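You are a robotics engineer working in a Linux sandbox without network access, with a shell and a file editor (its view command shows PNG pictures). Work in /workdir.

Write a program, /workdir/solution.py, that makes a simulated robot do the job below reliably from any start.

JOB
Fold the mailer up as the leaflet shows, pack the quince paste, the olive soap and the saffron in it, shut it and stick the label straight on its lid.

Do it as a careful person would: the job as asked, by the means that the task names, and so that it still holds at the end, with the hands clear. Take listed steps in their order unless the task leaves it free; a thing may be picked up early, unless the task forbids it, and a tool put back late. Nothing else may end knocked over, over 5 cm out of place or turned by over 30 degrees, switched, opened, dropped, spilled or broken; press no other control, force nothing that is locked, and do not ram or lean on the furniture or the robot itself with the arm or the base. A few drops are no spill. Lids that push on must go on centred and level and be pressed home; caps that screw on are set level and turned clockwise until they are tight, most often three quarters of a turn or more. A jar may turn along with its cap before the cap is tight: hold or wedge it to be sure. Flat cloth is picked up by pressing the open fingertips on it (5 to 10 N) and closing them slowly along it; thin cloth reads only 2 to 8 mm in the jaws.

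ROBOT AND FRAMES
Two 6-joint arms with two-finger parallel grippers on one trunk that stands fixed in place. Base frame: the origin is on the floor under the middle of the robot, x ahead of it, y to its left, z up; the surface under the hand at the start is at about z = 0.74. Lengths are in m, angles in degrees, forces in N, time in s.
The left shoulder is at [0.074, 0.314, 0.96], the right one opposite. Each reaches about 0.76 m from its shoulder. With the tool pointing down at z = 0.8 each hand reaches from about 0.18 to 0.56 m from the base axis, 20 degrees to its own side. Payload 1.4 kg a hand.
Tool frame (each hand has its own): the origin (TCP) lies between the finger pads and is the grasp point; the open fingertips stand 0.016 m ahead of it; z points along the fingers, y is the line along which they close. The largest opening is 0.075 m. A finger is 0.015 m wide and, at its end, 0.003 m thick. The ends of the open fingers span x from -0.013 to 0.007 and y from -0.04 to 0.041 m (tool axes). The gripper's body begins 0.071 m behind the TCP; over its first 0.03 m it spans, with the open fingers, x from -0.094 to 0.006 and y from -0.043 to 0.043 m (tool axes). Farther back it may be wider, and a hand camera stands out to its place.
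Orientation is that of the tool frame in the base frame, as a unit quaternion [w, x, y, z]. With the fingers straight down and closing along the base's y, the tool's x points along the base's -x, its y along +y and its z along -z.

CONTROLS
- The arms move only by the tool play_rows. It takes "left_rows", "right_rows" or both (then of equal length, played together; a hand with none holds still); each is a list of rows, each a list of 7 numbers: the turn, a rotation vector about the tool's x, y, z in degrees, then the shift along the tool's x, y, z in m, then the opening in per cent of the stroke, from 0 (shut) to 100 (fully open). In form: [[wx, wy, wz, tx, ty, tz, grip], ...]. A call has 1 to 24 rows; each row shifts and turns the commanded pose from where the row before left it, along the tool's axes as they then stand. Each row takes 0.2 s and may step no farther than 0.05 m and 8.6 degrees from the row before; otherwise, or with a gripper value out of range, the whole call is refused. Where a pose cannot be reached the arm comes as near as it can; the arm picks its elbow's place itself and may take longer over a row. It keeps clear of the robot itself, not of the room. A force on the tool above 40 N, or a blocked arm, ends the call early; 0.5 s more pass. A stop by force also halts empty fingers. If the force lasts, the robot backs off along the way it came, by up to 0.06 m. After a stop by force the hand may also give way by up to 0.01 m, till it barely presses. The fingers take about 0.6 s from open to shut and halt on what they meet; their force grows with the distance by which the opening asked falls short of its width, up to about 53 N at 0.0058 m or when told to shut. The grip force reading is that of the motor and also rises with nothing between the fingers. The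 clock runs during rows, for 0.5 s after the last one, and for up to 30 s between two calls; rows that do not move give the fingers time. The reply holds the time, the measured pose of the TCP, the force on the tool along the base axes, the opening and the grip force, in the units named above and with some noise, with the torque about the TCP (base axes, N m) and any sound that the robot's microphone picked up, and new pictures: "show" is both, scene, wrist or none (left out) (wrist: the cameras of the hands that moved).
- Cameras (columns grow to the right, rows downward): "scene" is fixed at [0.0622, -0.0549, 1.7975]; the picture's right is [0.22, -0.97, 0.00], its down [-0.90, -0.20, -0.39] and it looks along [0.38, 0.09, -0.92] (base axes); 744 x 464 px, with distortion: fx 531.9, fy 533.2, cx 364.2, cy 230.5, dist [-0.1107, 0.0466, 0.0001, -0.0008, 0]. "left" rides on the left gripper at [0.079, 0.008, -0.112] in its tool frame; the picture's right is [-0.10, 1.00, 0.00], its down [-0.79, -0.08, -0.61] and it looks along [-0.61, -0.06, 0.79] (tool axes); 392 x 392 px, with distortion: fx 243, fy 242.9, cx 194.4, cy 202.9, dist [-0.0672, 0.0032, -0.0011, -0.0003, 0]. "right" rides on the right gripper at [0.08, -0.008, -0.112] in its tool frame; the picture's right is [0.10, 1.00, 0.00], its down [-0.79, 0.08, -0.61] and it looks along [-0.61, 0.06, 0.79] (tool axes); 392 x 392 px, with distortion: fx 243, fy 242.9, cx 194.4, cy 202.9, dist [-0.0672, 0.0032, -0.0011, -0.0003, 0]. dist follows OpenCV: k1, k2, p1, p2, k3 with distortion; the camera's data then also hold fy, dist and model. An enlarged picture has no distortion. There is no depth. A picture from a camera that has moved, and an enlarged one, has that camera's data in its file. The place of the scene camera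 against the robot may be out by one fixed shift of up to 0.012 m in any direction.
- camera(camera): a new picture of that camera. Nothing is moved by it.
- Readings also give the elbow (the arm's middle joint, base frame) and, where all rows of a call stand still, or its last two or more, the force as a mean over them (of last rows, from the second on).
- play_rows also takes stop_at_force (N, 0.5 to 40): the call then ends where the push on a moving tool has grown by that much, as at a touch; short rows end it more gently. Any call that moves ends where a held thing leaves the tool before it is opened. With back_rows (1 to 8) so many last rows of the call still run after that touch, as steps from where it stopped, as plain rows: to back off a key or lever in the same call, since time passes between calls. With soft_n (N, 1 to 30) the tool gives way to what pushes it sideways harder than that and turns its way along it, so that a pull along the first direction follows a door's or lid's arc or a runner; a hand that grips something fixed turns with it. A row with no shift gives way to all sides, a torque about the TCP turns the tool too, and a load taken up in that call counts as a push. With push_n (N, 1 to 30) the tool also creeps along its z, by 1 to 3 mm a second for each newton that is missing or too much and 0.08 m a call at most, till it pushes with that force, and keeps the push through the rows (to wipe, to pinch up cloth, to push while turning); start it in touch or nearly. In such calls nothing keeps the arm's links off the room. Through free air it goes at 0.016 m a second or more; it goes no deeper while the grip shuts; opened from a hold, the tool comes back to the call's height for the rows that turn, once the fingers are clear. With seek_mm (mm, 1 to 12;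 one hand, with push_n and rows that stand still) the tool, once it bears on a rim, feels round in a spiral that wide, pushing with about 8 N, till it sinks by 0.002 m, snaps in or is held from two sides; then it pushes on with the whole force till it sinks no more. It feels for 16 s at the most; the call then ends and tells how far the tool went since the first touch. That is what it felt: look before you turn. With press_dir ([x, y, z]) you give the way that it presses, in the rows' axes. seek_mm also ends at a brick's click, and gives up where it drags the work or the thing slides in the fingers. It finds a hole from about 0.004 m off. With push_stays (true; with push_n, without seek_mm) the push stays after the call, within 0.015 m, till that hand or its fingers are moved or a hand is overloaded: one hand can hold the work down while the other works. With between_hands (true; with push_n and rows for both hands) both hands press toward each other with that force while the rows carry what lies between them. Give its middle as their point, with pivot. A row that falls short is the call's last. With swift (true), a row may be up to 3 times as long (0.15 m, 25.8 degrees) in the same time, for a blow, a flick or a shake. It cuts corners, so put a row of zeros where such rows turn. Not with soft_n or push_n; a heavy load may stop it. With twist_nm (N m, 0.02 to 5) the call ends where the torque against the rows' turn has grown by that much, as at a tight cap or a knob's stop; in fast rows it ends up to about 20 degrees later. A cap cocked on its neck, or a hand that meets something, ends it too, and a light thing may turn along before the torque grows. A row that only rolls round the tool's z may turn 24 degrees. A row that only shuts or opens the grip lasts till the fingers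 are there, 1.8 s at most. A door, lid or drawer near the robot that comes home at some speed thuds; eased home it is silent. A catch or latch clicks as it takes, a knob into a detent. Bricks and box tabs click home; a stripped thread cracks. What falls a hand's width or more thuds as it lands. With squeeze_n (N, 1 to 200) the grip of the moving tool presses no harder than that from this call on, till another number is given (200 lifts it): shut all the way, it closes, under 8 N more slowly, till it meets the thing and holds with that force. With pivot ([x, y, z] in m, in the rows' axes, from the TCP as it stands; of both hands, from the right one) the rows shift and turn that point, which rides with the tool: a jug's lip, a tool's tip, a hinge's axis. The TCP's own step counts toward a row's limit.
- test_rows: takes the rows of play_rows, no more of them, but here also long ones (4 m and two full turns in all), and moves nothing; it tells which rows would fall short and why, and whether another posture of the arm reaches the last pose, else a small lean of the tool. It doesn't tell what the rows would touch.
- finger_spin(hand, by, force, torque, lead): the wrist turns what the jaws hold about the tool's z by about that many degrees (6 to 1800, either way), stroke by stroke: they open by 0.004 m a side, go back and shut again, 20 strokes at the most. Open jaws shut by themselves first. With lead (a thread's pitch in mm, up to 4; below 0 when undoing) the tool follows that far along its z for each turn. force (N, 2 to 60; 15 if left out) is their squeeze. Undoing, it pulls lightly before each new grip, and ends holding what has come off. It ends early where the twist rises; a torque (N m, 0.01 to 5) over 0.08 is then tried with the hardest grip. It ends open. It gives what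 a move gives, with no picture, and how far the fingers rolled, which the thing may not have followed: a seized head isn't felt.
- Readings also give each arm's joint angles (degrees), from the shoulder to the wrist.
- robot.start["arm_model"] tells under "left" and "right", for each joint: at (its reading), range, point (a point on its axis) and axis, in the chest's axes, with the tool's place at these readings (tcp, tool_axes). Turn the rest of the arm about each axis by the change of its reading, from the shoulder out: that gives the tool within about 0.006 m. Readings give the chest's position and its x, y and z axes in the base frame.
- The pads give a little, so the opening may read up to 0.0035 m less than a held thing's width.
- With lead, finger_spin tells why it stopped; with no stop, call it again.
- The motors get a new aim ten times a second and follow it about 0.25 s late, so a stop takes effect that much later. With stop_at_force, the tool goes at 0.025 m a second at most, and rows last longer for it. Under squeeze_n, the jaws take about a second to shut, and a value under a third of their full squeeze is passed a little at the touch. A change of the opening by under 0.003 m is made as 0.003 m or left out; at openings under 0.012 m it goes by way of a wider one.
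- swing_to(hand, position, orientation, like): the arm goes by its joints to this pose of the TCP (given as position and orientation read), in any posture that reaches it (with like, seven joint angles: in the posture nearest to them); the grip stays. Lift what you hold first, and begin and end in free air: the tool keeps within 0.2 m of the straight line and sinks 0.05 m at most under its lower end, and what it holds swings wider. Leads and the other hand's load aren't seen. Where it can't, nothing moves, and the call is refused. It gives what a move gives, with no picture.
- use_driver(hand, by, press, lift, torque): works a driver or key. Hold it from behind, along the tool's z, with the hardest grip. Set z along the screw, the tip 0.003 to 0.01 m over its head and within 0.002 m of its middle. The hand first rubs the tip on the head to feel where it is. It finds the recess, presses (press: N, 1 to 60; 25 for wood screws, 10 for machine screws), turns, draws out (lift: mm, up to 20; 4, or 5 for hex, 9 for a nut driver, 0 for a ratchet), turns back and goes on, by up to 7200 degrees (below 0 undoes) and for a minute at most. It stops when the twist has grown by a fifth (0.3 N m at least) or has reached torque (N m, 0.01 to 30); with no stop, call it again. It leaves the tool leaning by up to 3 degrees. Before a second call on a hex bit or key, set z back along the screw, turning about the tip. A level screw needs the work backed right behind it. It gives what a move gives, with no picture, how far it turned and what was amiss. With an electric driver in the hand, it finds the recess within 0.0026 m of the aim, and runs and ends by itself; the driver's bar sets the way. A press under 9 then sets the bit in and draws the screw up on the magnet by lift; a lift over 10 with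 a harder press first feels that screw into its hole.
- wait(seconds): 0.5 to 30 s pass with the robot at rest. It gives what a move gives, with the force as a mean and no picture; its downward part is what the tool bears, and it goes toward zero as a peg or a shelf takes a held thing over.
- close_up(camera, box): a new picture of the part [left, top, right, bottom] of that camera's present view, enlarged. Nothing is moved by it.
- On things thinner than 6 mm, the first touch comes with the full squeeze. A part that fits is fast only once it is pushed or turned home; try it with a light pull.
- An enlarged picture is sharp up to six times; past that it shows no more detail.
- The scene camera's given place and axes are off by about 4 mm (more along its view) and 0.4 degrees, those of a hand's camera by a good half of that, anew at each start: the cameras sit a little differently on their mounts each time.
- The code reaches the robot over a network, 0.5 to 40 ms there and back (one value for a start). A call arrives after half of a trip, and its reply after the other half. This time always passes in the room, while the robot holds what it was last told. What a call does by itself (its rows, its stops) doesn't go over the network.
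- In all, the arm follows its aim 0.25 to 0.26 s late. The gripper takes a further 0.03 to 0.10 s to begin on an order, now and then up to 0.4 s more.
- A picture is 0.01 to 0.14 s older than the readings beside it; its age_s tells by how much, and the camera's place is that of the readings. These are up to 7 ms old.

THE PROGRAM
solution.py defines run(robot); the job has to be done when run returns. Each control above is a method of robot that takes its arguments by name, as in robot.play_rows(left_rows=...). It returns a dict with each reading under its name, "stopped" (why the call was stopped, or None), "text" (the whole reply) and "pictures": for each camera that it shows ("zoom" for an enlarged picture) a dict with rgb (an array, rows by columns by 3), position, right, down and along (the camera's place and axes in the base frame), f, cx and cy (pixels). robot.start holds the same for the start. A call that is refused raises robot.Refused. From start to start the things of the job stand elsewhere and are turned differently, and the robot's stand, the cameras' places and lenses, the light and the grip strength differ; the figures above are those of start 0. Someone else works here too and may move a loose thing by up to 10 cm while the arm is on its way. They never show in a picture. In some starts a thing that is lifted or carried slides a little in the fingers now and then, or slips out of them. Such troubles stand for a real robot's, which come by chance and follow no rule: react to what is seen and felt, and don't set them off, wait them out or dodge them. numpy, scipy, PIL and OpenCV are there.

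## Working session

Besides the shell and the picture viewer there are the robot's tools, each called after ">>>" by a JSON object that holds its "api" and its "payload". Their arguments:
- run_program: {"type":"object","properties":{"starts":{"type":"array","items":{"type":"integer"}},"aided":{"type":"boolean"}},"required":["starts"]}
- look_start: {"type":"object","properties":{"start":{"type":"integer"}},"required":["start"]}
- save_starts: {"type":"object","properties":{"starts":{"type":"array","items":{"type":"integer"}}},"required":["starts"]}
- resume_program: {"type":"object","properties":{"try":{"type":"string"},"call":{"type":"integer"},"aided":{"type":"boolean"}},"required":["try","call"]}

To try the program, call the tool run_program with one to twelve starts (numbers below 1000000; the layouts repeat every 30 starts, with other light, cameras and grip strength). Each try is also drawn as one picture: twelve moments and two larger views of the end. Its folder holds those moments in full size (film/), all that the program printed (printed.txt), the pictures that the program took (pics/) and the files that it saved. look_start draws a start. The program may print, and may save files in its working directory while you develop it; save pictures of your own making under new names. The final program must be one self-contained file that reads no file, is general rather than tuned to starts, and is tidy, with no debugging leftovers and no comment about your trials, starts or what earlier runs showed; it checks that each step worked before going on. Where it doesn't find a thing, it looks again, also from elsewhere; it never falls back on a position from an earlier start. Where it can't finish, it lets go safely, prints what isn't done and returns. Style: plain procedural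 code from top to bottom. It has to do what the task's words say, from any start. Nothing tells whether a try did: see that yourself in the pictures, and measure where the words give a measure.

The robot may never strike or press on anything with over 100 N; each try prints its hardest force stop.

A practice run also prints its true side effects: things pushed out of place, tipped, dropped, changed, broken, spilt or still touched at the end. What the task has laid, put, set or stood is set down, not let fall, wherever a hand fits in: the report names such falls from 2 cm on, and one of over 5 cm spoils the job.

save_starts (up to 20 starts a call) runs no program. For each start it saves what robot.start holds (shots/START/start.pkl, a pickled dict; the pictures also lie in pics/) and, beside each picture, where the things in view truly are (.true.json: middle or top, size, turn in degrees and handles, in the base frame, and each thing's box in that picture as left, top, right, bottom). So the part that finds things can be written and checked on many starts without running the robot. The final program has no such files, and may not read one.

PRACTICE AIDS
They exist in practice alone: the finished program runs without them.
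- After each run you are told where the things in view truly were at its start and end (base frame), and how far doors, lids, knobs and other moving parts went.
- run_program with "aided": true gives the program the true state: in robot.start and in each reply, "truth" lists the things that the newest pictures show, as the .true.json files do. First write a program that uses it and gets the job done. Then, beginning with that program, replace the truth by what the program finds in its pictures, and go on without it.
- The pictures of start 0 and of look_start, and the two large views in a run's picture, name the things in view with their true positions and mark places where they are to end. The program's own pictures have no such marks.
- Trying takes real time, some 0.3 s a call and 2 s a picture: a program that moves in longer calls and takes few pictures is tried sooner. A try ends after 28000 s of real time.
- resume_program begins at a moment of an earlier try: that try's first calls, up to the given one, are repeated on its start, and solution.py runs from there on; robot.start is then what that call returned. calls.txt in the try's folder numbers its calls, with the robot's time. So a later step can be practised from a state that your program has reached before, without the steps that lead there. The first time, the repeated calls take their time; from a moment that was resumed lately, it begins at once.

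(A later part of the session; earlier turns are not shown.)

>>> {"api": "run_program", "payload": {"starts": [15,6,19,2,7,28], "aided": true}}

```text
start 15: the program ran to its end; ended at 625 s after 686 calls; force stops 0; side effects: none; picture: runs/095_start15/film.png
truly, at the start (base frame, m): mailer middle [0.408, -0.028, 0.741], turned -9.0 degrees; quince paste middle [0.325, 0.422, 0.749], turned 145.0 degrees; mailer inside top [0.409, -0.024, 0.743], turned -9.0 degrees; olive soap middle [0.264, 0.285, 0.749], turned -21.0 degrees; saffron middle [0.272, -0.2, 0.748], turned -16.0 degrees; label middle [0.398, -0.232, 0.815], turned -119.0 degrees; mailer left lid wing middle [0.331, 0.158, 0.741], turned to 0.0 degrees (shut 90.0, open 0.0); mailer tuck flap middle [0.448, 0.222, 0.741], turned to -0.0 degrees (shut 90.0, open 0.0); mailer lid middle [0.435, 0.141, 0.741], turned to -0.0 degrees (shut 90.0, open 0.0); mailer left back ear middle [0.309, 0.074, 0.741], turned to 0.0 degrees (shut 90.0, open 0.0); mailer back wall middle [0.422, 0.058, 0.741], turned to -0.0 degrees (shut 90.0, open 0.0); mailer left front ear middle [0.282, -0.094, 0.741], turned to -0.0 degrees (shut 90.0, open 0.0); mailer left outer wall middle [0.284, -0.008, 0.741], turned to -0.0 degrees (shut 90.0, open 0.0); mailer left wall top middle [0.248, -0.002, 0.741], turned to 0.0 degrees (shut 90.0, open 0.0); mailer right lid wing middle [0.54, 0.125, 0.741], turned to 0.0 degrees (shut 90.0, open 0.0); mailer left inner wall middle [0.214, 0.003, 0.741], turned to 0.0 degrees (shut 90.0, open 0.0)
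truly, at the end (base frame, m): mailer middle [0.454, 0.141, 0.741], turned -98.0 degrees; quince paste middle [0.48, 0.493, 0.749], turned -96.0 degrees; mailer inside top [0.458, 0.14, 0.743], turned -98.0 degrees; olive soap middle [0.381, 0.497, 0.749], turned -59.0 degrees; saffron middle [0.272, -0.2, 0.748], turned -16.0 degrees; label middle [0.398, -0.231, 0.815], turned -119.0 degrees; mailer left lid wing middle [0.536, 0.237, 0.857], turned to 0.1 degrees (shut 90.0, open 0.0); mailer left front ear middle [0.405, 0.262, 0.772], turned to -13.1 degrees (shut 90.0, open 0.0); mailer tuck flap middle [0.535, 0.13, 0.937], turned to 14.7 degrees (shut 90.0, open 0.0); mailer lid middle [0.522, 0.132, 0.857], turned to -13.0 degrees (shut 90.0, open 0.0); mailer left outer wall middle [0.47, 0.266, 0.742], turned to 0.2 degrees (shut 90.0, open 0.0); mailer front wall middle [0.396, 0.149, 0.773], turned to 81.8 degrees (shut 90.0, open 0.0); mailer left wall top middle [0.475, 0.301, 0.742], turned to 1.1 degrees (shut 90.0, open 0.0); mailer left back ear middle [0.537, 0.24, 0.772], turned to -36.5 degrees (shut 90.0, open 0.0); mailer left inner wall middle [0.48, 0.336, 0.743], turned to 1.2 degrees (shut 90.0, open 0.0); mailer back wall middle [0.508, 0.134, 0.774], turned to 88.3 degrees (shut 90.0, open 0.0)
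truly, parts that move: mailer left lid wing turns from 90 (shut) to 0 (open) degrees: 0 at the start, 0 to 0.1 on the way, 0.1 at the end; mailer tuck flap turns from 90 (shut) to 0 (open) degrees: -0 at the start, -0 to 60.2 on the way, 14.7 at the end; mailer lid turns from 90 (shut) to 0 (open) degrees: -0 at the start, -30 to 6.3 on the way, -13 at the end; mailer left back ear turns from 90 (shut) to 0 (open) degrees: 0 at the start, -69.3 to 0.1 on the way, -36.5 at the end; mailer back wall turns from 90 (shut) to 0 (open) degrees: -0 at the start, -0 to 158.5 on the way, 88.3 at the end; mailer left front ear turns from 90 (shut) to 0 (open) degrees: -0 at the start, -29.5 to -0 on the way, -13.1 at the end; mailer left outer wall turns from 90 (shut) to 0 (open) degrees: -0 at the start, -0 to 10 on the way, 0.2 at the end; mailer left wall top turns from 90 (shut) to 0 (open) degrees: 0 at the start, 0 to 3 on the way, 1.1 at the end
oulder); short by 0.009 m and 4.0 degrees; no clear posture reaches the last pose from here; it does with the tool turned by [15.0, 1.0, 3.0] degrees about the base axes).
The left hand is hindered: left hand would fall short: row 14 (row 14: joint 4 at its end (1 is at the shoulder); short by 0.012 m and 7.0 degrees; another posture of the arm reaches the last pose).
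Trouble: left hand would fall short: row 14 (row 14: joint 4 at its end (1 is at the shoulder); short by 0.01 m and 7.0 degrees; no clear posture reaches the last pose from here; it does with the tool turned by [15.0, 1.0, 3.0] degrees about the base axes).
The left hand is hindered: left hand would fall short: row 1 (row 1: joint 6 at its end (1 is at the shoulder); short by 0.017 m and 1.0 degrees; no clear posture reaches the last pose from here; it does with the tool turned by [13.0, 7.0, -2.0] degrees about the base axes).
The left hand is hindered: left hand would fall short: row 14 (row 14: joint 4 at its end (1 is at the shoulder); short by 0.01 m and 7.0 degrees; another posture of the arm reaches the last pose).
The right hand is hindered: the right hand can't reach.
Trouble: left hand would fall short: row 14 (row 14: joint 4 at its end (1 is at the shoulder); short by 0.009 m and 7.0 degrees; no clear posture reaches the last pose from here; it does with the tool turned by [15.0, 1.0, 3.0] degrees about the base axes).
The left hand is hindered: left hand would fall short: row 1 (row 1: joint 6 at its end (1 is at the shoulder); short by 0.006 m and 2.0 degrees; no clear posture reaches the last pose from here; it does with the tool turned by [14.0, 6.0, -1.0] degrees about the base axes).
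The left hand is hindered: left hand would fall short: row 1 (row 1: joint 6 at its end (1 is at the shoulder); short by 0.006 m and 2.0 degrees; no clear posture reaches the last pose from here; it does with the tool turned by [14.0, 6.0, -1.0] degrees about the base axes).
The left hand is hindered: left hand would fall short: row 1 (row 1: joint 6 at its end (1 is at the shoulder); short by 0.013 m and 1.0 degrees; no clear posture reaches the last pose from here; it does with the tool turned by [13.0, 8.0, -2.0] degrees about the base axes).
The left hand is hindered: left hand would fall short: row 14 (row 14: joint 4 at its end (1 is at the shoulder); short by 0.01 m and 7.0 degrees; another posture of the arm reaches the last pose).
The right hand is hindered: the right hand can't reach.

start 6: the program ran to its end; ended at 934 s after 851 calls; force stops 0; side effects: none; picture: runs/095_start6/film.png
truly, at the start (base frame, m): mailer middle [0.375, 0.099, 0.741], turned -94.0 degrees; quince paste middle [0.376, 0.475, 0.749], turned 48.0 degrees; mailer inside top [0.379, 0.099, 0.743], turned -94.0 degrees; olive soap middle [0.537, 0.481, 0.749], turned 96.0 degrees; saffron middle [0.35, -0.19, 0.748], turned 175.0 degrees; label middle [0.565, -0.252, 0.815], turned -50.0 degrees; mailer right front ear middle [0.282, -0.008, 0.741], turned to -0.0 degrees (shut 90.0, open 0.0); mailer left inner wall middle [0.389, 0.296, 0.741], turned to 0.0 degrees (shut 90.0, open 0.0); mailer left wall top middle [0.387, 0.26, 0.741], turned to 0.0 degrees (shut 90.0, open 0.0); mailer right wall top middle [0.363, -0.062, 0.741], turned to 0.0 degrees (shut 90.0, open 0.0); mailer right outer wall middle [0.366, -0.027, 0.741], turned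 to -0.0 degrees (shut 90.0, open 0.0); mailer right inner wall middle [0.36, -0.098, 0.741], turned to 0.0 degrees (shut 90.0, open 0.0); mailer left outer wall middle [0.384, 0.225, 0.741], turned to -0.0 degrees (shut 90.0, open 0.0); mailer left front ear middle [0.298, 0.219, 0.741], turned to -0.0 degrees (shut 90.0, open 0.0); mailer front wall middle [0.289, 0.105, 0.741], turned to 0.0 degrees (shut 90.0, open 0.0); mailer left back ear middle [0.468, 0.206, 0.741], turned to 0.0 degrees (shut 90.0, open 0.0)
truly, at the end (base frame, m): mailer middle [0.448, 0.169, 0.741], turned -73.0 degrees; quince paste middle [0.389, 0.497, 0.749], turned 30.0 degrees; mailer inside top [0.452, 0.17, 0.743], turned -73.0 degrees; olive soap middle [0.537, 0.481, 0.749], turned 96.0 degrees; saffron middle [0.35, -0.19, 0.748], turned 175.0 degrees; label middle [0.565, -0.252, 0.815], turned -50.0 degrees; mailer left wall top middle [0.409, 0.296, 0.796], turned to 53.6 degrees (shut 90.0, open 0.0); mailer left lid wing middle [0.484, 0.291, 0.857], turned to -0.0 degrees (shut 90.0, open 0.0); mailer left inner wall middle [0.418, 0.266, 0.807], turned to 61.0 degrees (shut 90.0, open 0.0); mailer left outer wall middle [0.414, 0.278, 0.767], turned to 51.5 degrees (shut 90.0, open 0.0); mailer left front ear middle [0.389, 0.248, 0.775], turned to 83.3 degrees (shut 90.0, open 0.0); mailer tuck flap middle [0.53, 0.195, 0.936], turned to 15.2 degrees (shut 90.0, open 0.0); mailer lid middle [0.515, 0.19, 0.857], turned to -14.7 degrees (shut 90.0, open 0.0); mailer front wall middle [0.393, 0.152, 0.774], turned to 84.8 degrees (shut 90.0, open 0.0); mailer back wall middle [0.5, 0.185, 0.774], turned to 88.3 degrees (shut 90.0, open 0.0); mailer right inner wall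 middle [0.477, 0.073, 0.806], turned to 61.9 degrees (shut 90.0, open 0.0)
truly, parts that move: mailer right front ear turns from 90 (shut) to 0 (open) degrees: -0 at the start, -28.6 to 151.1 on the way, 85.7 at the end; mailer left inner wall turns from 90 (shut) to 0 (open) degrees: 0 at the start, 0 to 106.7 on the way, 61 at the end; mailer left wall top turns from 90 (shut) to 0 (open) degrees: 0 at the start, 0 to 99.3 on the way, 53.6 at the end; mailer right wall top turns from 90 (shut) to 0 (open) degrees: 0 at the start, 0 to 99 on the way, 53.7 at the end; mailer right outer wall turns from 90 (shut) to 0 (open) degrees: -0 at the start, -0 to 90.4 on the way, 51.6 at the end; mailer right inner wall turns from 90 (shut) to 0 (open) degrees: 0 at the start, 0 to 107.7 on the way, 61.9 at the end; mailer left outer wall turns from 90 (shut) to 0 (open) degrees: -0 at the start, -0 to 90.4 on the way, 51.5 at the end; mailer left front ear turns from 90 (shut) to 0 (open) degrees: -0 at the start, -28.6 to 146.6 on the way, 83.3 at the end
Trouble: the right back ear doesn't stay folded.
Trouble: the right back ear doesn't stay folded.
Trouble: the front wall is not between the fingers.
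The left hand is hindered: the left hand can't reach.
The left hand is hindered: the left hand can't reach.
Trouble: the front wall is not between the fingers.
The left hand is hindered: the left hand can't reach.
The left hand is hindered: the left hand can't reach.
Trouble: the front wall is not between the fingers.
The left hand is hindered: the left hand can't reach.
The left hand is hindered: the left hand can't reach.

start 19: the program ran to its end; ended at 815 s after 745 calls; force stops 0; side effects: none; picture: runs/095_start19/film.png
truly, at the start (base frame, m): mailer middle [0.445, 0.057, 0.741], turned -102.0 degrees; quince paste middle [0.455, 0.404, 0.749], turned -130.0 degrees; mailer inside top [0.449, 0.057, 0.743], turned -102.0 degrees; olive soap middle [0.69, 0.205, 0.749], turned -26.0 degrees; saffron middle [0.705, -0.121, 0.748], turned 51.0 degrees; label middle [0.513, -0.293, 0.815], turned -74.0 degrees; mailer right inner wall middle [0.404, -0.135, 0.741], turned to 0.0 degrees (shut 90.0, open 0.0); mailer right front ear middle [0.338, -0.036, 0.741], turned to -0.0 degrees (shut 90.0, open 0.0); mailer right wall top middle [0.411, -0.101, 0.741], turned to 0.0 degrees (shut 90.0, open 0.0); mailer right outer wall middle [0.419, -0.066, 0.741], turned to -0.0 degrees (shut 90.0, open 0.0); mailer left front ear middle [0.386, 0.187, 0.741], turned to -0.0 degrees (shut 90.0, open 0.0); mailer front wall middle [0.361, 0.076, 0.741], turned to 0.0 degrees (shut 90.0, open 0.0); mailer right back ear middle [0.504, -0.072, 0.741], turned to 0.0 degrees (shut 90.0, open 0.0); mailer left outer wall middle [0.472, 0.181, 0.741], turned to -0.0 degrees (shut 90.0, open 0.0); mailer left wall top middle [0.479, 0.216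, 0.741], turned to 0.0 degrees (shut 90.0, open 0.0); mailer left inner wall middle [0.487, 0.25, 0.741], turned to 0.0 degrees (shut 90.0, open 0.0)
truly, at the end (base frame, m): mailer middle [0.422, 0.15, 0.741], turned -99.0 degrees; quince paste middle [0.483, 0.492, 0.749], turned -96.0 degrees; mailer inside top [0.426, 0.149, 0.743], turned -99.0 degrees; olive soap middle [0.386, 0.494, 0.749], turned 30.0 degrees; saffron middle [0.391, -0.215, 0.748], turned 74.0 degrees; label middle [0.513, -0.293, 0.815], turned -74.0 degrees; mailer left front ear middle [0.377, 0.271, 0.772], turned to -11.7 degrees (shut 90.0, open 0.0); mailer left inner wall middle [0.451, 0.344, 0.742], turned to -0.0 degrees (shut 90.0, open 0.0); mailer left wall top middle [0.446, 0.31, 0.742], turned to -0.0 degrees (shut 90.0, open 0.0); mailer left outer wall middle [0.44, 0.274, 0.742], turned to 0.1 degrees (shut 90.0, open 0.0); mailer left lid wing middle [0.514, 0.243, 0.856], turned to 0.1 degrees (shut 90.0, open 0.0); mailer front wall middle [0.365, 0.158, 0.774], turned to 84.5 degrees (shut 90.0, open 0.0); label feeder middle [0.553, -0.281, 0.777], turned -74.0 degrees
truly, parts that move: mailer right inner wall turns from 90 (shut) to 0 (open) degrees: 0 at the start, 0 to 0 on the way, -0 at the end; mailer right front ear turns from 90 (shut) to 0 (open) degrees: -0 at the start, -27.9 to -0 on the way, -11.7 at the end; mailer right wall top turns from 90 (shut) to 0 (open) degrees: 0 at the start, 0 to 0 on the way, -0 at the end; mailer right outer wall turns from 90 (shut) to 0 (open) degrees: -0 at the start, -0 to 0.3 on the way, 0.1 at the end; mailer left front ear turns from 90 (shut) to 0 (open) degrees: -0 at the start, -27.9 to -0 on the way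, -11.7 at the end; mailer front wall turns from 90 (shut) to 0 (open) degrees: 0 at the start, 0 to 147.2 on the way, 84.5 at the end; mailer right back ear turns from 90 (shut) to 0 (open) degrees: 0 at the start, -70.4 to 4.3 on the way, 4.3 at the end; mailer left outer wall turns from 90 (shut) to 0 (open) degrees: -0 at the start, -0.2 to 0.1 on the way, 0.1 at the end
Trouble: the right back ear doesn't stay folded.
Trouble: the right back ear doesn't stay folded.
Trouble: the right back ear doesn't stay folded.

start 2: the program ran to its end; ended at 580 s after 583 calls; force stops 0; side effects: none; picture: runs/095_start2/film.png
truly, at the start (base frame, m): mailer middle [0.399, 0.12, 0.741], turned -80.0 degrees; quince paste middle [0.583, 0.336, 0.749], turned 77.0 degrees; mailer inside top [0.403, 0.12, 0.743], turned -80.0 degrees; olive soap middle [0.395, 0.443, 0.749], turned 170.0 degrees; saffron middle [0.289, -0.078, 0.748], turned 166.0 degrees; label middle [0.568, -0.28, 0.815], turned -63.0 degrees; mailer left front ear middle [0.295, 0.216, 0.741], turned to -0.0 degrees (shut 90.0, open 0.0); mailer left outer wall middle [0.376, 0.244, 0.741], turned to -0.0 degrees (shut 90.0, open 0.0); mailer left wall top middle [0.37, 0.279, 0.741], turned to 0.0 degrees (shut 90.0, open 0.0); mailer left inner wall middle [0.364, 0.313, 0.741], turned to 0.0 degrees (shut 90.0, open 0.0); mailer front wall middle [0.314, 0.104, 0.741], turned to 0.0 degrees (shut 90.0, open 0.0); mailer left back ear middle [0.462, 0.247, 0.741], turned to 0.0 degrees (shut 90.0, open 0.0); mailer right front ear middle [0.336, -0.008, 0.741], turned to -0.0 degrees (shut 90.0, open 0.0); mailer back wall middle [0.484, 0.135, 0.741], turned to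 -0.0 degrees (shut 90.0, open 0.0); mailer right wall top middle [0.428, -0.04, 0.741], turned to 0.0 degrees (shut 90.0, open 0.0); mailer right inner wall middle [0.435, -0.074, 0.741], turned to 0.0 degrees (shut 90.0, open 0.0)
truly, at the end (base frame, m): mailer middle [0.454, 0.146, 0.741], turned -96.0 degrees; quince paste middle [0.484, 0.501, 0.749], turned 54.0 degrees; mailer inside top [0.458, 0.146, 0.743], turned -96.0 degrees; olive soap middle [0.385, 0.5, 0.749], turned -149.0 degrees; saffron middle [0.39, -0.204, 0.748], turned 106.0 degrees; label middle [0.568, -0.28, 0.815], turned -63.0 degrees; mailer left lid wing middle [0.527, 0.245, 0.858], turned to 0.0 degrees (shut 90.0, open 0.0); mailer tuck flap middle [0.518, 0.14, 0.939], turned to 17.3 degrees (shut 90.0, open 0.0); mailer lid middle [0.516, 0.14, 0.858], turned to -6.1 degrees (shut 90.0, open 0.0); mailer left front ear middle [0.406, 0.265, 0.772], turned to -11.0 degrees (shut 90.0, open 0.0); mailer left back ear middle [0.529, 0.251, 0.772], turned to -21.4 degrees (shut 90.0, open 0.0); mailer left outer wall middle [0.467, 0.272, 0.742], turned to 0.1 degrees (shut 90.0, open 0.0); mailer left wall top middle [0.471, 0.307, 0.742], turned to 0.6 degrees (shut 90.0, open 0.0); mailer front wall middle [0.399, 0.152, 0.774], turned to 88.1 degrees (shut 90.0, open 0.0); mailer left inner wall middle [0.474, 0.342, 0.743], turned to 0.7 degrees (shut 90.0, open 0.0); mailer back wall middle [0.508, 0.141, 0.774], turned to 88.5 degrees (shut 90.0, open 0.0)
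truly, parts that move: mailer left front ear turns from 90 (shut) to 0 (open) degrees: -0 at the start, -27.9 to 0.1 on the way, -11 at the end; mailer left outer wall turns from 90 (shut) to 0 (open) degrees: -0 at the start, -0 to 9.9 on the way, 0.1 at the end; mailer left wall top turns from 90 (shut) to 0 (open) degrees: 0 at the start, 0 to 3 on the way, 0.6 at the end; mailer left inner wall turns from 90 (shut) to 0 (open) degrees: 0 at the start, 0 to 2.2 on the way, 0.7 at the end; mailer front wall turns from 90 (shut) to 0 (open) degrees: 0 at the start, 0 to 147.1 on the way, 88.1 at the end; mailer left back ear turns from 90 (shut) to 0 (open) degrees: 0 at the start, -48.4 to 0 on the way, -21.4 at the end; mailer right front ear turns from 90 (shut) to 0 (open) degrees: -0 at the start, -27.9 to 150.3 on the way, 89.5 at the end; mailer back wall turns from 90 (shut) to 0 (open) degrees: -0 at the start, -0 to 152.4 on the way, 88.5 at the end
Trouble: left hand would fall short: row 14 (row 14: joint 4 at its end (1 is at the shoulder); short by 0.008 m and 4.0 degrees; no clear posture reaches the last pose from here; it does with the tool turned by [15.0, 2.0, 2.0] degrees about the base axes).
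The left hand is hindered: left hand would fall short: row 14 (row 14: joint 4 at its end (1 is at the shoulder); short by 0.012 m and 7.0 degrees; another posture of the arm reaches the last pose).
Trouble: left hand would fall short: row 14 (row 14: joint 4 at its end (1 is at the shoulder); short by 0.009 m and 7.0 degrees; no clear posture reaches the last pose from here; it does with the tool turned by [15.0, 2.0, 2.0] degrees about the base axes).
The left hand is hindered: left hand would fall short: row 2, 4 (row 2: joint 6 at its end (1 is at the shoulder); short by 0.005 m and 0.0 degrees; no clear posture reaches the last pose from here; it does with the tool turned by [13.0, 8.0, -3.0] degrees about the base axes).
The left hand is hindered: left hand would fall short: row 15 (row 15: joint 4 at its end (1 is at the shoulder); short by 0.009 m and 7.0 degrees; another posture of the arm reaches the last pose).
The right hand is hindered: the right hand can't reach.
Trouble: left hand would fall short: row 15 (row 15: joint 4 at its end (1 is at the shoulder); short by 0.008 m and 7.0 degrees; no clear posture reaches the last pose from here; it does with the tool turned by [15.0, 2.0, 2.0] degrees about the base axes).
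The left hand is hindered: left hand would fall short: row 1 (row 1: joint 6 at its end (1 is at the shoulder); short by 0.015 m and 1.0 degrees; no clear posture reaches the last pose from here; it does with the tool turned by [12.0, 8.0, -2.0] degrees about the base axes).
The left hand is hindered: left hand would fall short: row 15 (row 15: joint 4 at its end (1 is at the shoulder); short by 0.007 m and 7.0 degrees; another posture of the arm reaches the last pose).
The right hand is hindered: the right hand can't reach.

start 7: the program ran to its end; ended at 1065 s after 898 calls; force stops 0; side effects: none; picture: runs/095_start7/film.png
truly, at the start (base frame, m): mailer middle [0.353, 0.085, 0.741], turned -142.0 degrees; quince paste middle [0.298, 0.398, 0.749], turned 37.0 degrees; mailer inside top [0.355, 0.082, 0.743], turned -142.0 degrees; olive soap middle [0.278, 0.495, 0.749], turned 162.0 degrees; saffron middle [0.318, -0.183, 0.748], turned 162.0 degrees; label middle [0.498, -0.23, 0.815], turned -95.0 degrees; mailer right wall top middle [0.225, -0.013, 0.741], turned to 0.0 degrees (shut 90.0, open 0.0); mailer right back ear middle [0.314, -0.052, 0.741], turned to 0.0 degrees (shut 90.0, open 0.0); mailer right outer wall middle [0.253, 0.009, 0.741], turned to -0.0 degrees (shut 90.0, open 0.0); mailer right inner wall middle [0.197, -0.035, 0.741], turned to 0.0 degrees (shut 90.0, open 0.0); mailer left front ear middle [0.391, 0.222, 0.741], turned to -0.0 degrees (shut 90.0, open 0.0); mailer front wall middle [0.3, 0.154, 0.741], turned to 0.0 degrees (shut 90.0, open 0.0); mailer right lid wing middle [0.373, -0.115, 0.741], turned to 0.0 degrees (shut 90.0, open 0.0); mailer right front ear middle [0.211, 0.083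, 0.741], turned to -0.0 degrees (shut 90.0, open 0.0); mailer back wall middle [0.406, 0.017, 0.741], turned to -0.0 degrees (shut 90.0, open 0.0); mailer lid middle [0.457, -0.051, 0.741], turned to -0.0 degrees (shut 90.0, open 0.0)
truly, at the end (base frame, m): mailer middle [0.419, 0.111, 0.741], turned -87.0 degrees; quince paste middle [0.378, 0.498, 0.749], turned 61.0 degrees; mailer inside top [0.423, 0.111, 0.743], turned -87.0 degrees; olive soap middle [0.278, 0.495, 0.749], turned 162.0 degrees; saffron middle [0.318, -0.183, 0.748], turned 162.0 degrees; label middle [0.498, -0.23, 0.815], turned -95.0 degrees; mailer left lid wing middle [0.484, 0.22, 0.858], turned to -1.4 degrees (shut 90.0, open 0.0); mailer left inner wall middle [0.408, 0.307, 0.743], turned to 0.8 degrees (shut 90.0, open 0.0); mailer left front ear middle [0.365, 0.221, 0.773], turned to 17.7 degrees (shut 90.0, open 0.0); mailer left wall top middle [0.41, 0.272, 0.742], turned to 0.7 degrees (shut 90.0, open 0.0); mailer left back ear middle [0.451, 0.214, 0.775], turned to 61.5 degrees (shut 90.0, open 0.0); mailer left outer wall middle [0.412, 0.236, 0.742], turned to 0.2 degrees (shut 90.0, open 0.0); mailer tuck flap middle [0.494, 0.115, 0.938], turned to 14.8 degrees (shut 90.0, open 0.0); mailer lid middle [0.489, 0.114, 0.858], turned to -0.9 degrees (shut 90.0, open 0.0); mailer front wall middle [0.364, 0.108, 0.774], turned to 88.8 degrees (shut 90.0, open 0.0); mailer back wall middle [0.477, 0.114, 0.774], turned to 82.2 degrees (shut 90.0, open 0.0)
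truly, parts that move: mailer right wall top turns from 90 (shut) to 0 (open) degrees: 0 at the start, 0 to 80.5 on the way, 75.4 at the end; mailer right back ear turns from 90 (shut) to 0 (open) degrees: 0 at the start, -30 to 150.3 on the way, 89.8 at the end; mailer right outer wall turns from 90 (shut) to 0 (open) degrees: -0 at the start, -0 to 90.4 on the way, 89.7 at the end; mailer right inner wall turns from 90 (shut) to 0 (open) degrees: 0 at the start, 0 to 105.2 on the way, 103.8 at the end; mailer left front ear turns from 90 (shut) to 0 (open) degrees: -0 at the start, -68.9 to 26.9 on the way, 17.7 at the end; mailer front wall turns from 90 (shut) to 0 (open) degrees: 0 at the start, 0 to 158.5 on the way, 88.8 at the end; mailer right lid wing turns from 90 (shut) to 0 (open) degrees: 0 at the start, -0.2 to 1.1 on the way, 1 at the end; mailer right front ear turns from 90 (shut) to 0 (open) degrees: -0 at the start, -68.9 to 153.1 on the way, 89.5 at the end
Trouble: the right back ear doesn't stay folded.
Trouble: the right back ear doesn't stay folded.
Trouble: the left back ear doesn't stay folded.
The left hand is hindered: the left hand can't reach.
The left hand is hindered: the left hand can't reach.
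Trouble: the left front ear doesn't stay folded.
The left hand is hindered: the left hand can't reach.
The left hand is hindered: the left hand can't reach.
Trouble: the left back ear doesn't stay folded.
The left hand is hindered: the left hand can't reach.
The left hand is hindered: the left hand can't reach.

start 28: the program ran to its end; ended at 534 s after 544 calls; force stops 0; side effects: none; picture: runs/095_start28/film.png
truly, at the start (base frame, m): mailer middle [0.433, 0.012, 0.741], turned -95.0 degrees; quince paste middle [0.449, 0.293, 0.749], turned 173.0 degrees; mailer inside top [0.437, 0.012, 0.743], turned -95.0 degrees; olive soap middle [0.544, 0.355, 0.749], turned -106.0 degrees; saffron middle [0.357, -0.366, 0.748], turned -146.0 degrees; label middle [0.524, -0.251, 0.815], turned -105.0 degrees; mailer left front ear middle [0.358, 0.133, 0.741], turned to -0.0 degrees (shut 90.0, open 0.0); mailer front wall middle [0.347, 0.02, 0.741], turned to 0.0 degrees (shut 90.0, open 0.0); mailer left outer wall middle [0.444, 0.138, 0.741], turned to -0.0 degrees (shut 90.0, open 0.0); mailer right front ear middle [0.338, -0.094, 0.741], turned to -0.0 degrees (shut 90.0, open 0.0); mailer left wall top middle [0.447, 0.174, 0.741], turned to 0.0 degrees (shut 90.0, open 0.0); mailer left inner wall middle [0.45, 0.209, 0.741], turned to 0.0 degrees (shut 90.0, open 0.0); mailer right outer wall middle [0.422, -0.113, 0.741], turned to -0.0 degrees (shut 90.0, open 0.0); mailer right wall top middle [0.418, -0.149, 0.741], turned to 0.0 degrees (shut 90.0, open 0.0); mailer left back ear middle [0.527, 0.118, 0.741], turned to 0.0 degrees (shut 90.0, open 0.0); mailer right inner wall middle [0.415, -0.184, 0.741], turned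 to 0.0 degrees (shut 90.0, open 0.0)
truly, at the end (base frame, m): mailer middle [0.471, 0.138, 0.741], turned -96.0 degrees; quince paste middle [0.5, 0.492, 0.749], turned -96.0 degrees; mailer inside top [0.475, 0.138, 0.743], turned -96.0 degrees; olive soap middle [0.4, 0.49, 0.749], turned -150.0 degrees; saffron middle [0.357, -0.366, 0.748], turned -146.0 degrees; label middle [0.524, -0.251, 0.815], turned -105.0 degrees; mailer left lid wing middle [0.549, 0.237, 0.857], turned to 0.0 degrees (shut 90.0, open 0.0); mailer tuck flap middle [0.551, 0.131, 0.937], turned to 15.2 degrees (shut 90.0, open 0.0); mailer left front ear middle [0.411, 0.255, 0.77], turned to -34.5 degrees (shut 90.0, open 0.0); mailer lid middle [0.539, 0.132, 0.857], turned to -13.1 degrees (shut 90.0, open 0.0); mailer left wall top middle [0.487, 0.299, 0.742], turned to 1.1 degrees (shut 90.0, open 0.0); mailer left outer wall middle [0.484, 0.264, 0.742], turned to 0.3 degrees (shut 90.0, open 0.0); mailer left inner wall middle [0.491, 0.335, 0.743], turned to 1.1 degrees (shut 90.0, open 0.0); mailer front wall middle [0.413, 0.144, 0.773], turned to 81.8 degrees (shut 90.0, open 0.0); mailer back wall middle [0.526, 0.133, 0.774], turned to 89.1 degrees (shut 90.0, open 0.0); mailer right wall top middle [0.463, 0.049, 0.808], turned to 69.5 degrees (shut 90.0, open 0.0)
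truly, parts that move: mailer left front ear turns from 90 (shut) to 0 (open) degrees: -0 at the start, -69.8 to 0.1 on the way, -34.5 at the end; mailer front wall turns from 90 (shut) to 0 (open) degrees: 0 at the start, 0 to 158.7 on the way, 81.8 at the end; mailer left outer wall turns from 90 (shut) to 0 (open) degrees: -0 at the start, -0 to 11.1 on the way, 0.3 at the end; mailer right front ear turns from 90 (shut) to 0 (open) degrees: -0 at the start, -69.8 to 151.9 on the way, 89.5 at the end; mailer left wall top turns from 90 (shut) to 0 (open) degrees: 0 at the start, 0 to 2.3 on the way, 1.1 at the end; mailer left inner wall turns from 90 (shut) to 0 (open) degrees: 0 at the start, 0 to 1.3 on the way, 1.1 at the end; mailer right outer wall turns from 90 (shut) to 0 (open) degrees: -0 at the start, -0 to 90.4 on the way, 89.9 at the end; mailer right wall top turns from 90 (shut) to 0 (open) degrees: 0 at the start, 0 to 98.1 on the way, 69.5 at the end
Trouble: left hand would fall short: row 14 (row 14: joint 4 at its end (1 is at the shoulder); short by 0.008 m and 4.0 degrees; no clear posture reaches the last pose from here; it does with the tool turned by [15.0, 2.0, 3.0] degrees about the base axes).
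The left hand is hindered: left hand would fall short: row 14 (row 14: joint 4 at its end (1 is at the shoulder); short by 0.011 m and 7.0 degrees; another posture of the arm reaches the last pose).
Trouble: left hand would fall short: row 14 (row 14: joint 4 at its end (1 is at the shoulder); short by 0.006 m and 4.0 degrees; no clear posture reaches the last pose from here; it does with the tool turned by [15.0, 2.0, 3.0] degrees about the base axes).
The left hand is hindered: left hand would fall short: row 2 (row 2: joint 6 at its end (1 is at the shoulder); short by 0.008 m and 1.0 degrees; no clear posture reaches the last pose from here; it does with the tool turned by [14.0, 0.0, 5.0] degrees about the base axes).
The left hand is hindered: the left hand can't reach.
The right hand is hindered: the right hand can't reach.
Trouble: left hand would fall short: row 14 (row 14: joint 4 at its end (1 is at the shoulder); short by 0.006 m and 4.0 degrees; no clear posture reaches the last pose from here; it does with the tool turned by [15.0, 2.0, 3.0] degrees about the base axes).
The left hand is hindered: left hand would fall short: row 1 (row 1: joint 6 at its end (1 is at the shoulder); short by 0.015 m and 1.0 degrees; no clear posture reaches the last pose from here; it does with the tool turned by [14.0, 1.0, 6.0] degrees about the base axes).
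The left hand is hindered: the left hand can't reach.
The right hand is hindered: the right hand can't reach.
The right hand is hindered: the right hand can't reach.
```

```bash
cd /workdir; ls runs | tail -12; wc -l src/*.py; cat src/2_motion.py
```

```text
094_start15
094_start19
094_start2
094_start28
094_start6
094_start7
095_start15
095_start19
095_start2
095_start28
095_start6
095_start7
  204 src/1_geometry.py
  313 src/2_motion.py
  375 src/3_vision.py
  158 src/4_fit.py
  226 src/5_goods.py
  430 src/6_fold.py
  192 src/7_close.py
   54 src/8_run.py
 1952 total
# ---------------------------------------------------------------- the arms

JOINTS = [0, 1, 3, 4, 5, 6]
TIP = shift([0, 0, 0.016])
SINK = -0.0015 * UP
STIFFNESS = np.radians([80.0, 80.0, 80.0, 10.0, 10.0, 10.0])  # of the servos, N m a degree
FLEX = np.array([0.05, 0.05, 0.06, 0.45, 0.9, 0.5])  # give behind the encoders, degrees a N m
LAG = np.array([0.25, 1.0, 0.55, 0.6, 0.5, 0.45])  # degrees that friction holds a joint back
SAG = np.array([0.0, 0.14, 0.08, 0.0, 0.0, 0.0])
MASSES = np.array([0, 1.3, 1.0, 0.4, 0.4, 0.7])
MOST_GIVE = 0.08
MOST_TRIM = 3.0
NO_FORCE = np.zeros(3)


def read_pose(hand):
    w, x, y, z = S["reply"][hand + "_orientation"]
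    return frame(Rotation.from_quat([x, y, z, w]).as_matrix(), S["reply"][hand + "_position"])


def read_joints(hand):
    return np.array(S["reply"][hand + "_joint angles"])[JOINTS]


def opening(hand):
    return S["reply"][hand + "_opening"]


def begin(robot):
    """Sets up what is known of the arms. `errors` holds joint zeros, base shift and the camera's mount."""
    S.clear()
    S.update(robot=robot, reply=robot.start, M=np.eye(4), angles={}, things={}, card={}, held=None, load=None)
    S["scene"] = {**robot.start["pictures"]["scene"], "correction": np.eye(4)}
    chest = np.array(robot.start["chest position"])
    for hand in HANDS:
        model = robot.start["arm_model"][hand]
        S[hand] = dict(
            zero=np.array(model["at"])[JOINTS], range=np.array(model["range"])[JOINTS].T,
            points=np.array(model["point"])[JOINTS] + chest, axes=np.array([unit(model["axis"][j]) for j in JOINTS]),
            tool=frame(Rotation.from_matrix(np.array(model["tool_axes"]).T).as_matrix(), model["tcp"] + chest),
            errors=np.zeros(15), contact=np.zeros(3), way=np.zeros(6), gap=STROKE, sightings=[])
        start_afresh(hand)


def start_afresh(hand):
    """Takes the measured pose for the commanded one."""
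    S[hand].update(command=read_pose(hand), sent=read_joints(hand), push=NO_FORCE)
    S[hand]["aim"] = joints(hand)


def call(name, **arguments):
    try:
        reply = getattr(S["robot"], name)(**arguments)
    except S["robot"].Refused as refusal:
        raise Trouble(f"{name} was refused: {refusal}")
    if "left_position" in reply:
        S["reply"] = reply
    return reply


def chain(hand, q):
    """The TCP's pose, the joints' points and the joints' axes at the joint angles q."""
    arm, T, points, axes = S[hand], np.eye(4), [], []
    for point, axis, turn in zip(arm["points"], arm["axes"], q - arm["zero"]):
        points.append(apply(T, point))
        axes.append(T[:3, :3] @ axis)
        T = T @ hinge(point, axis, turn)
    return T @ arm["tool"], np.array(points), np.array(axes)


def torques(hand, q, push, weight=0.0):
    """Joint torques from what the fingers push against and from the arm's weight."""
    T, points, axes = chain(hand, q)
    centres = np.array([points[0], points[1:3].mean(0), points[2:4].mean(0), *points[3:5], apply(T, [-0.03, 0, -0.1])])
    moments = np.cumsum((MASSES[:, None] * centres)[::-1], 0)[::-1] - np.cumsum(MASSES[::-1])[::-1, None] * points
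    levers = apply(T @ TIP, S[hand]["contact"]) - points
    return (axes * (np.cross(moments, -9.8 * weight * UP) - np.cross(levers, push))).sum(1)


def joints(hand):
    """The joints' true angles."""
    q = read_joints(hand)
    return q + S[hand]["errors"][:6] + FLEX * torques(hand, q, S[hand]["push"], 1.0)


def tip_at(hand, q):
    return shift(S[hand]["errors"][6:9] + SINK) @ chain(hand, q)[0] @ TIP


def pose(hand):
    return tip_at(hand, joints(hand))


def aimed(hand):
    return tip_at(hand, S[hand]["aim"])


def limits(hand):
    """The joints' usable range, short of their stops and of a stretched elbow."""
    low, high = S[hand]["range"] + S[hand]["errors"][:6]
    return low + [2, 2, 20, 2, 2, 2], high - 2


def solve_joints(hand, T, q):
    """Joint angles near q for the pose T and by how much they miss it; at a joint's limit the attitude gives way."""
    low, high = limits(hand)
    goal = shift(-S[hand]["errors"][6:9] - SINK) @ T
    for _ in range(50):
        now, points, axes = chain(hand, q)
        now = now @ TIP
        error = np.r_[goal[:3, 3] - now[:3, 3], np.radians(rotvec(goal[:3, :3] @ now[:3, :3].T))]
        J = np.vstack([np.cross(axes, now[:3, 3] - points).T, axes.T])
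        step = np.linalg.lstsq(np.vstack([J, 0.01 * np.eye(6)]), np.r_[error, np.zeros(6)], rcond=None)[0]
        stuck = ((q <= low) & (step < 0)) | ((q >= high) & (step > 0))
        if stuck.any():
            weights = np.repeat([1, 0.02], 3)
            J = np.vstack([weights[:, None] * J * ~stuck, 0.002 * np.eye(6)])
            step = np.linalg.lstsq(J, np.r_[weights * error, np.zeros(6)], rcond=None)[0]
        if np.abs(step).max() < 1e-4:
            break
        q = np.clip(q + np.degrees(step) * min(1, 0.4 / np.abs(step).max()), low, high)
    return q, np.linalg.norm(error[:3]) / 0.003 + np.degrees(np.linalg.norm(error[3:])) / 10


def best_joints(hand, T):
    """As solve_joints, in whichever posture reaches T; a miss under 1 is near enough."""
    tried = []
    for roll in (0, -80, 80):
        tried.append(solve_joints(hand, T, np.array([30.0 * SIGN[hand], 40, 85, 30, 90, roll])))
        if tried[-1][1] < 0.1:
            break
    return min(tried, key=lambda result: result[1])


def track(hand, way, step, turn):
    """Rows of (joints, force, gap) along straight lines through a pose, or a list of poses.

    A pose may come in a tuple with the force to push with there (in the mailer's frame) and the jaws' gap.
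    """
    q, T, force, gap, rows = S[hand]["aim"], aimed(hand), S[hand]["push"], S[hand]["gap"], []
    for stop in way if isinstance(way, list) else [way]:
        goal, push, *wanted = stop if isinstance(stop, tuple) else (stop, NO_FORCE)
        push, wanted = S["M"][:3, :3] @ push, wanted[0] if wanted else gap
        distance, angle = apart(T, goal)
        n = int(np.ceil(max(distance / step, angle / turn, np.linalg.norm(push - force) / 7, 1e-6)))
        for t, P in zip(np.arange(1, n + 1) / n, between(T, goal, n)):
            q, miss = solve_joints(hand, P, q)
            require(miss < 1, f"the {hand} hand can't reach")
            f = force + t * (push - force)
            give = apart(chain(hand, q - torques(hand, q, f) / STIFFNESS)[0], chain(hand, q)[0])[0]
            rows.append((q, f * min(1, MOST_GIVE / (give + 1e-9)), gap + t * (wanted - gap)))
        T, force, gap = goal, push, wanted
    return rows


def by_joints(hand, way):
    """Rows of (joints, force, gap) that turn all joints evenly from pose to pose."""
    start, rows = S[hand]["aim"], []
    for T in way if isinstance(way, list) else [way]:
        goal, miss = best_joints(hand, T)
        require(miss < 1, f"the {hand} hand can't reach")
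        poses = [tip_at(hand, q) for q in np.linspace(start, goal, 9)]
        n = 8 * np.max([np.divide(apart(a, b), (0.04, 7.5)) for a, b in zip(poses, poses[1:])])
        n = int(max(n, np.abs(goal - start).max() / 8)) + 1
        rows += [(q, NO_FORCE, S[hand]["gap"]) for q in np.linspace(start, goal, n + 1)[1:]]
        start = goal
    return rows


def next_row(hand, q, force, gap):
    """The row that brings the soft arm to q while it pushes with that force."""
    arm = S[hand]
    sent = q - arm["errors"][:6] - FLEX * torques(hand, q, force, 1.0) - torques(hand, q, force) / STIFFNESS
    arm["way"] = np.clip(arm["way"] + (sent - arm["sent"]) / 0.15, -1, 1)
    target = np.clip(sent - SAG + LAG * arm["way"], arm["range"][0] + 0.5, arm["range"][1] - 0.5)
    move = np.linalg.inv(arm["command"]) @ chain(hand, target)[0]
    turn, offset = rotvec(move[:3, :3]), move[:3, 3]
    turn, offset = unit(turn) * min(np.linalg.norm(turn), 8.5), unit(offset) * min(np.linalg.norm(offset), 0.049)
    arm.update(command=arm["command"] @ frame(rot(turn, np.linalg.norm(turn)), offset), aim=q, push=force, sent=sent,
               gap=gap)
    return [float(v) for v in (*turn, *offset, np.clip(100 * gap / STROKE, 0, 100))]


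def missing_force(hand):
    """The further push that would bring the fingers to where they are aimed."""
    levers = np.array([torques(hand, S[hand]["aim"], direction) for direction in np.eye(3)])
    return np.linalg.solve(levers * np.radians(1 / STIFFNESS) @ levers.T, (aimed(hand) - pose(hand))[:3, 3])


def drive(paths, hold=0, feel=None, **options):
    """Plays the hands' rows together, the last of them `hold` more times, and returns what the robot said.

    The forces are eased where the robot would take them for a block or for a move against its own body.
    The hand named by `feel` goes a few rows at a time and trims its force so as to stay on its way.
    """
    total, done, said, ease = max(map(len, paths.values())) + hold, 0, "", 1.0
    trim = dict.fromkeys(paths, NO_FORCE)
    while done < total:
        span, before = range(done, min(done + (3 if feel else 24), total)), {hand: dict(S[hand]) for hand in paths}
        rows = {hand + "_rows": [next_row(hand, q, ease * (force + trim[hand]), gap)
                                 for q, force, gap in (path[min(k, len(path) - 1)] for k in span)]
                for hand, path in paths.items()}
        verdict = call("test_rows", **rows)["text"]
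        if "fall short" in verdict:
            for hand in paths:
                S[hand].update(before[hand])
            ease -= 0.15
            require(ease > 0.3, verdict)
            continue
        reply = call("play_rows", **rows, **options)
        said, stopped, done = said + reply["text"], reply["stopped"] or "", span.stop
        on_course = all(apart(pose(hand), aimed(hand))[0] < 0.02 for hand in paths)
        if "held thing" in stopped and S["load"] not in paths or "blocked" in stopped and on_course and ease > 0.6:
            done = span.start + int(re.search(r"row (\d+)", stopped).group(1)) - 1
            if "blocked" in stopped:
                total, ease = total + 2, ease - 0.15
            for hand in paths:
                S[hand]["command"] = read_pose(hand)
        elif stopped or "out of reach" in reply["text"]:
            for hand in paths:
                start_afresh(hand)
            raise (Slip if "held thing" in stopped else Trouble)(stopped or "a move fell short")
        elif feel:
            wanted = trim[feel] + 0.7 * missing_force(feel)
            trim[feel] = unit(wanted) * min(np.linalg.norm(wanted), MOST_TRIM)
    return said


def allowed(hand, way, gap):
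    """Whether the robot finds that the hand can go through these poses without meeting its body."""
    qs = [q - S[hand]["errors"][:6] for q, _, _ in by_joints(hand, way)]
    poses = [S[hand]["command"], *(chain(hand, q)[0] for q in qs[::-(len(qs) // 24 + 1)][::-1])]
    moves = [np.linalg.inv(a) @ b for a, b in zip(poses, poses[1:])]
    rows = [[float(v) for v in (*rotvec(move[:3, :3]), *move[:3, 3], 100 * gap / STROKE)] for move in moves]
    return "fall short" not in call("test_rows", **{hand + "_rows": rows})["text"]


def go(hand, way, other=None, gap=None, step=0.008, turn=5.0, **options):
    """Moves a hand, and the other one along with it if it has a way too, in straight lines."""
    if gap is not None:
        S[hand]["gap"] = gap
    ways = {hand: way, OTHER[hand]: other}
    return drive({h: track(h, w, step, turn) for h, w in ways.items() if w is not None}, **options)


def fly(hand, way, other=None, gap=None, **options):
    """As go, but through free air and by the joints; a gap is for both hands."""
    ways = {h: w for h, w in ((hand, way), (OTHER[hand], other)) if w is not None}
    for h in ways if gap is not None else ():
        S[h]["gap"] = gap
    return drive({h: by_joints(h, w) for h, w in ways.items()}, **options)


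def pause(seconds):
    call("wait", seconds=seconds)


def at(point, pointing, camera):
    """A hand's pose given in the mailer's frame."""
    return S["M"] @ frame(tool_axes(pointing, np.asarray(camera, float)), point)


def shifted(T, offset):
    return shift(S["M"][:3, :3] @ offset) @ T


def finger(T, x=0.0, y=0.0):
    """The hand's pose that puts the point (x, y) of the fingers' ends at T."""
    return T @ shift([-x, -y, 0])


def resting(T):
    """The hand's pose that puts the lowest corner of the shut fingers at T."""
    return finger(T, 0.006 if T[2, 0] < 0 else -0.008, -0.003 * np.sign(T[2, 1]))


def turned(T, point, axis, degrees):
    """T turned about a line given in the mailer's frame."""
    return hinge(apply(S["M"], point), S["M"][:3, :3] @ axis, degrees) @ T


def fingertip(hand):
    """Where the hand touches, in the mailer's frame."""
    return apply(np.linalg.inv(S["M"]) @ pose(hand), S[hand]["contact"])


def shoulder(hand):
    return S[hand]["points"][0] * [1, 1, 0]


def nearer_hand(T):
    return "left" if T[1, 3] > 0.05 else "right"


def parked(hand):
    s = SIGN[hand]
    return frame(tool_axes([0.1, -0.15 * s, -1], np.array([-1, s, 0])), [0.22, -0.48 * s, 0.97])


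def park():
    fly("left", parked("left"), parked("right"), gap=STROKE, hold=1)


def standby(hand):
    """A pose beside the mailer from which the hand's camera sees it."""
    s = SIGN[hand]
    return frame(tool_axes([0.1, 1.1 * s, -1], -X), S["M"][:3, 3] + [-0.07, -0.24 * s, 0.17])


def stand_by():
    fly("left", standby("left"), standby("right"), gap=0.0, hold=1)
```

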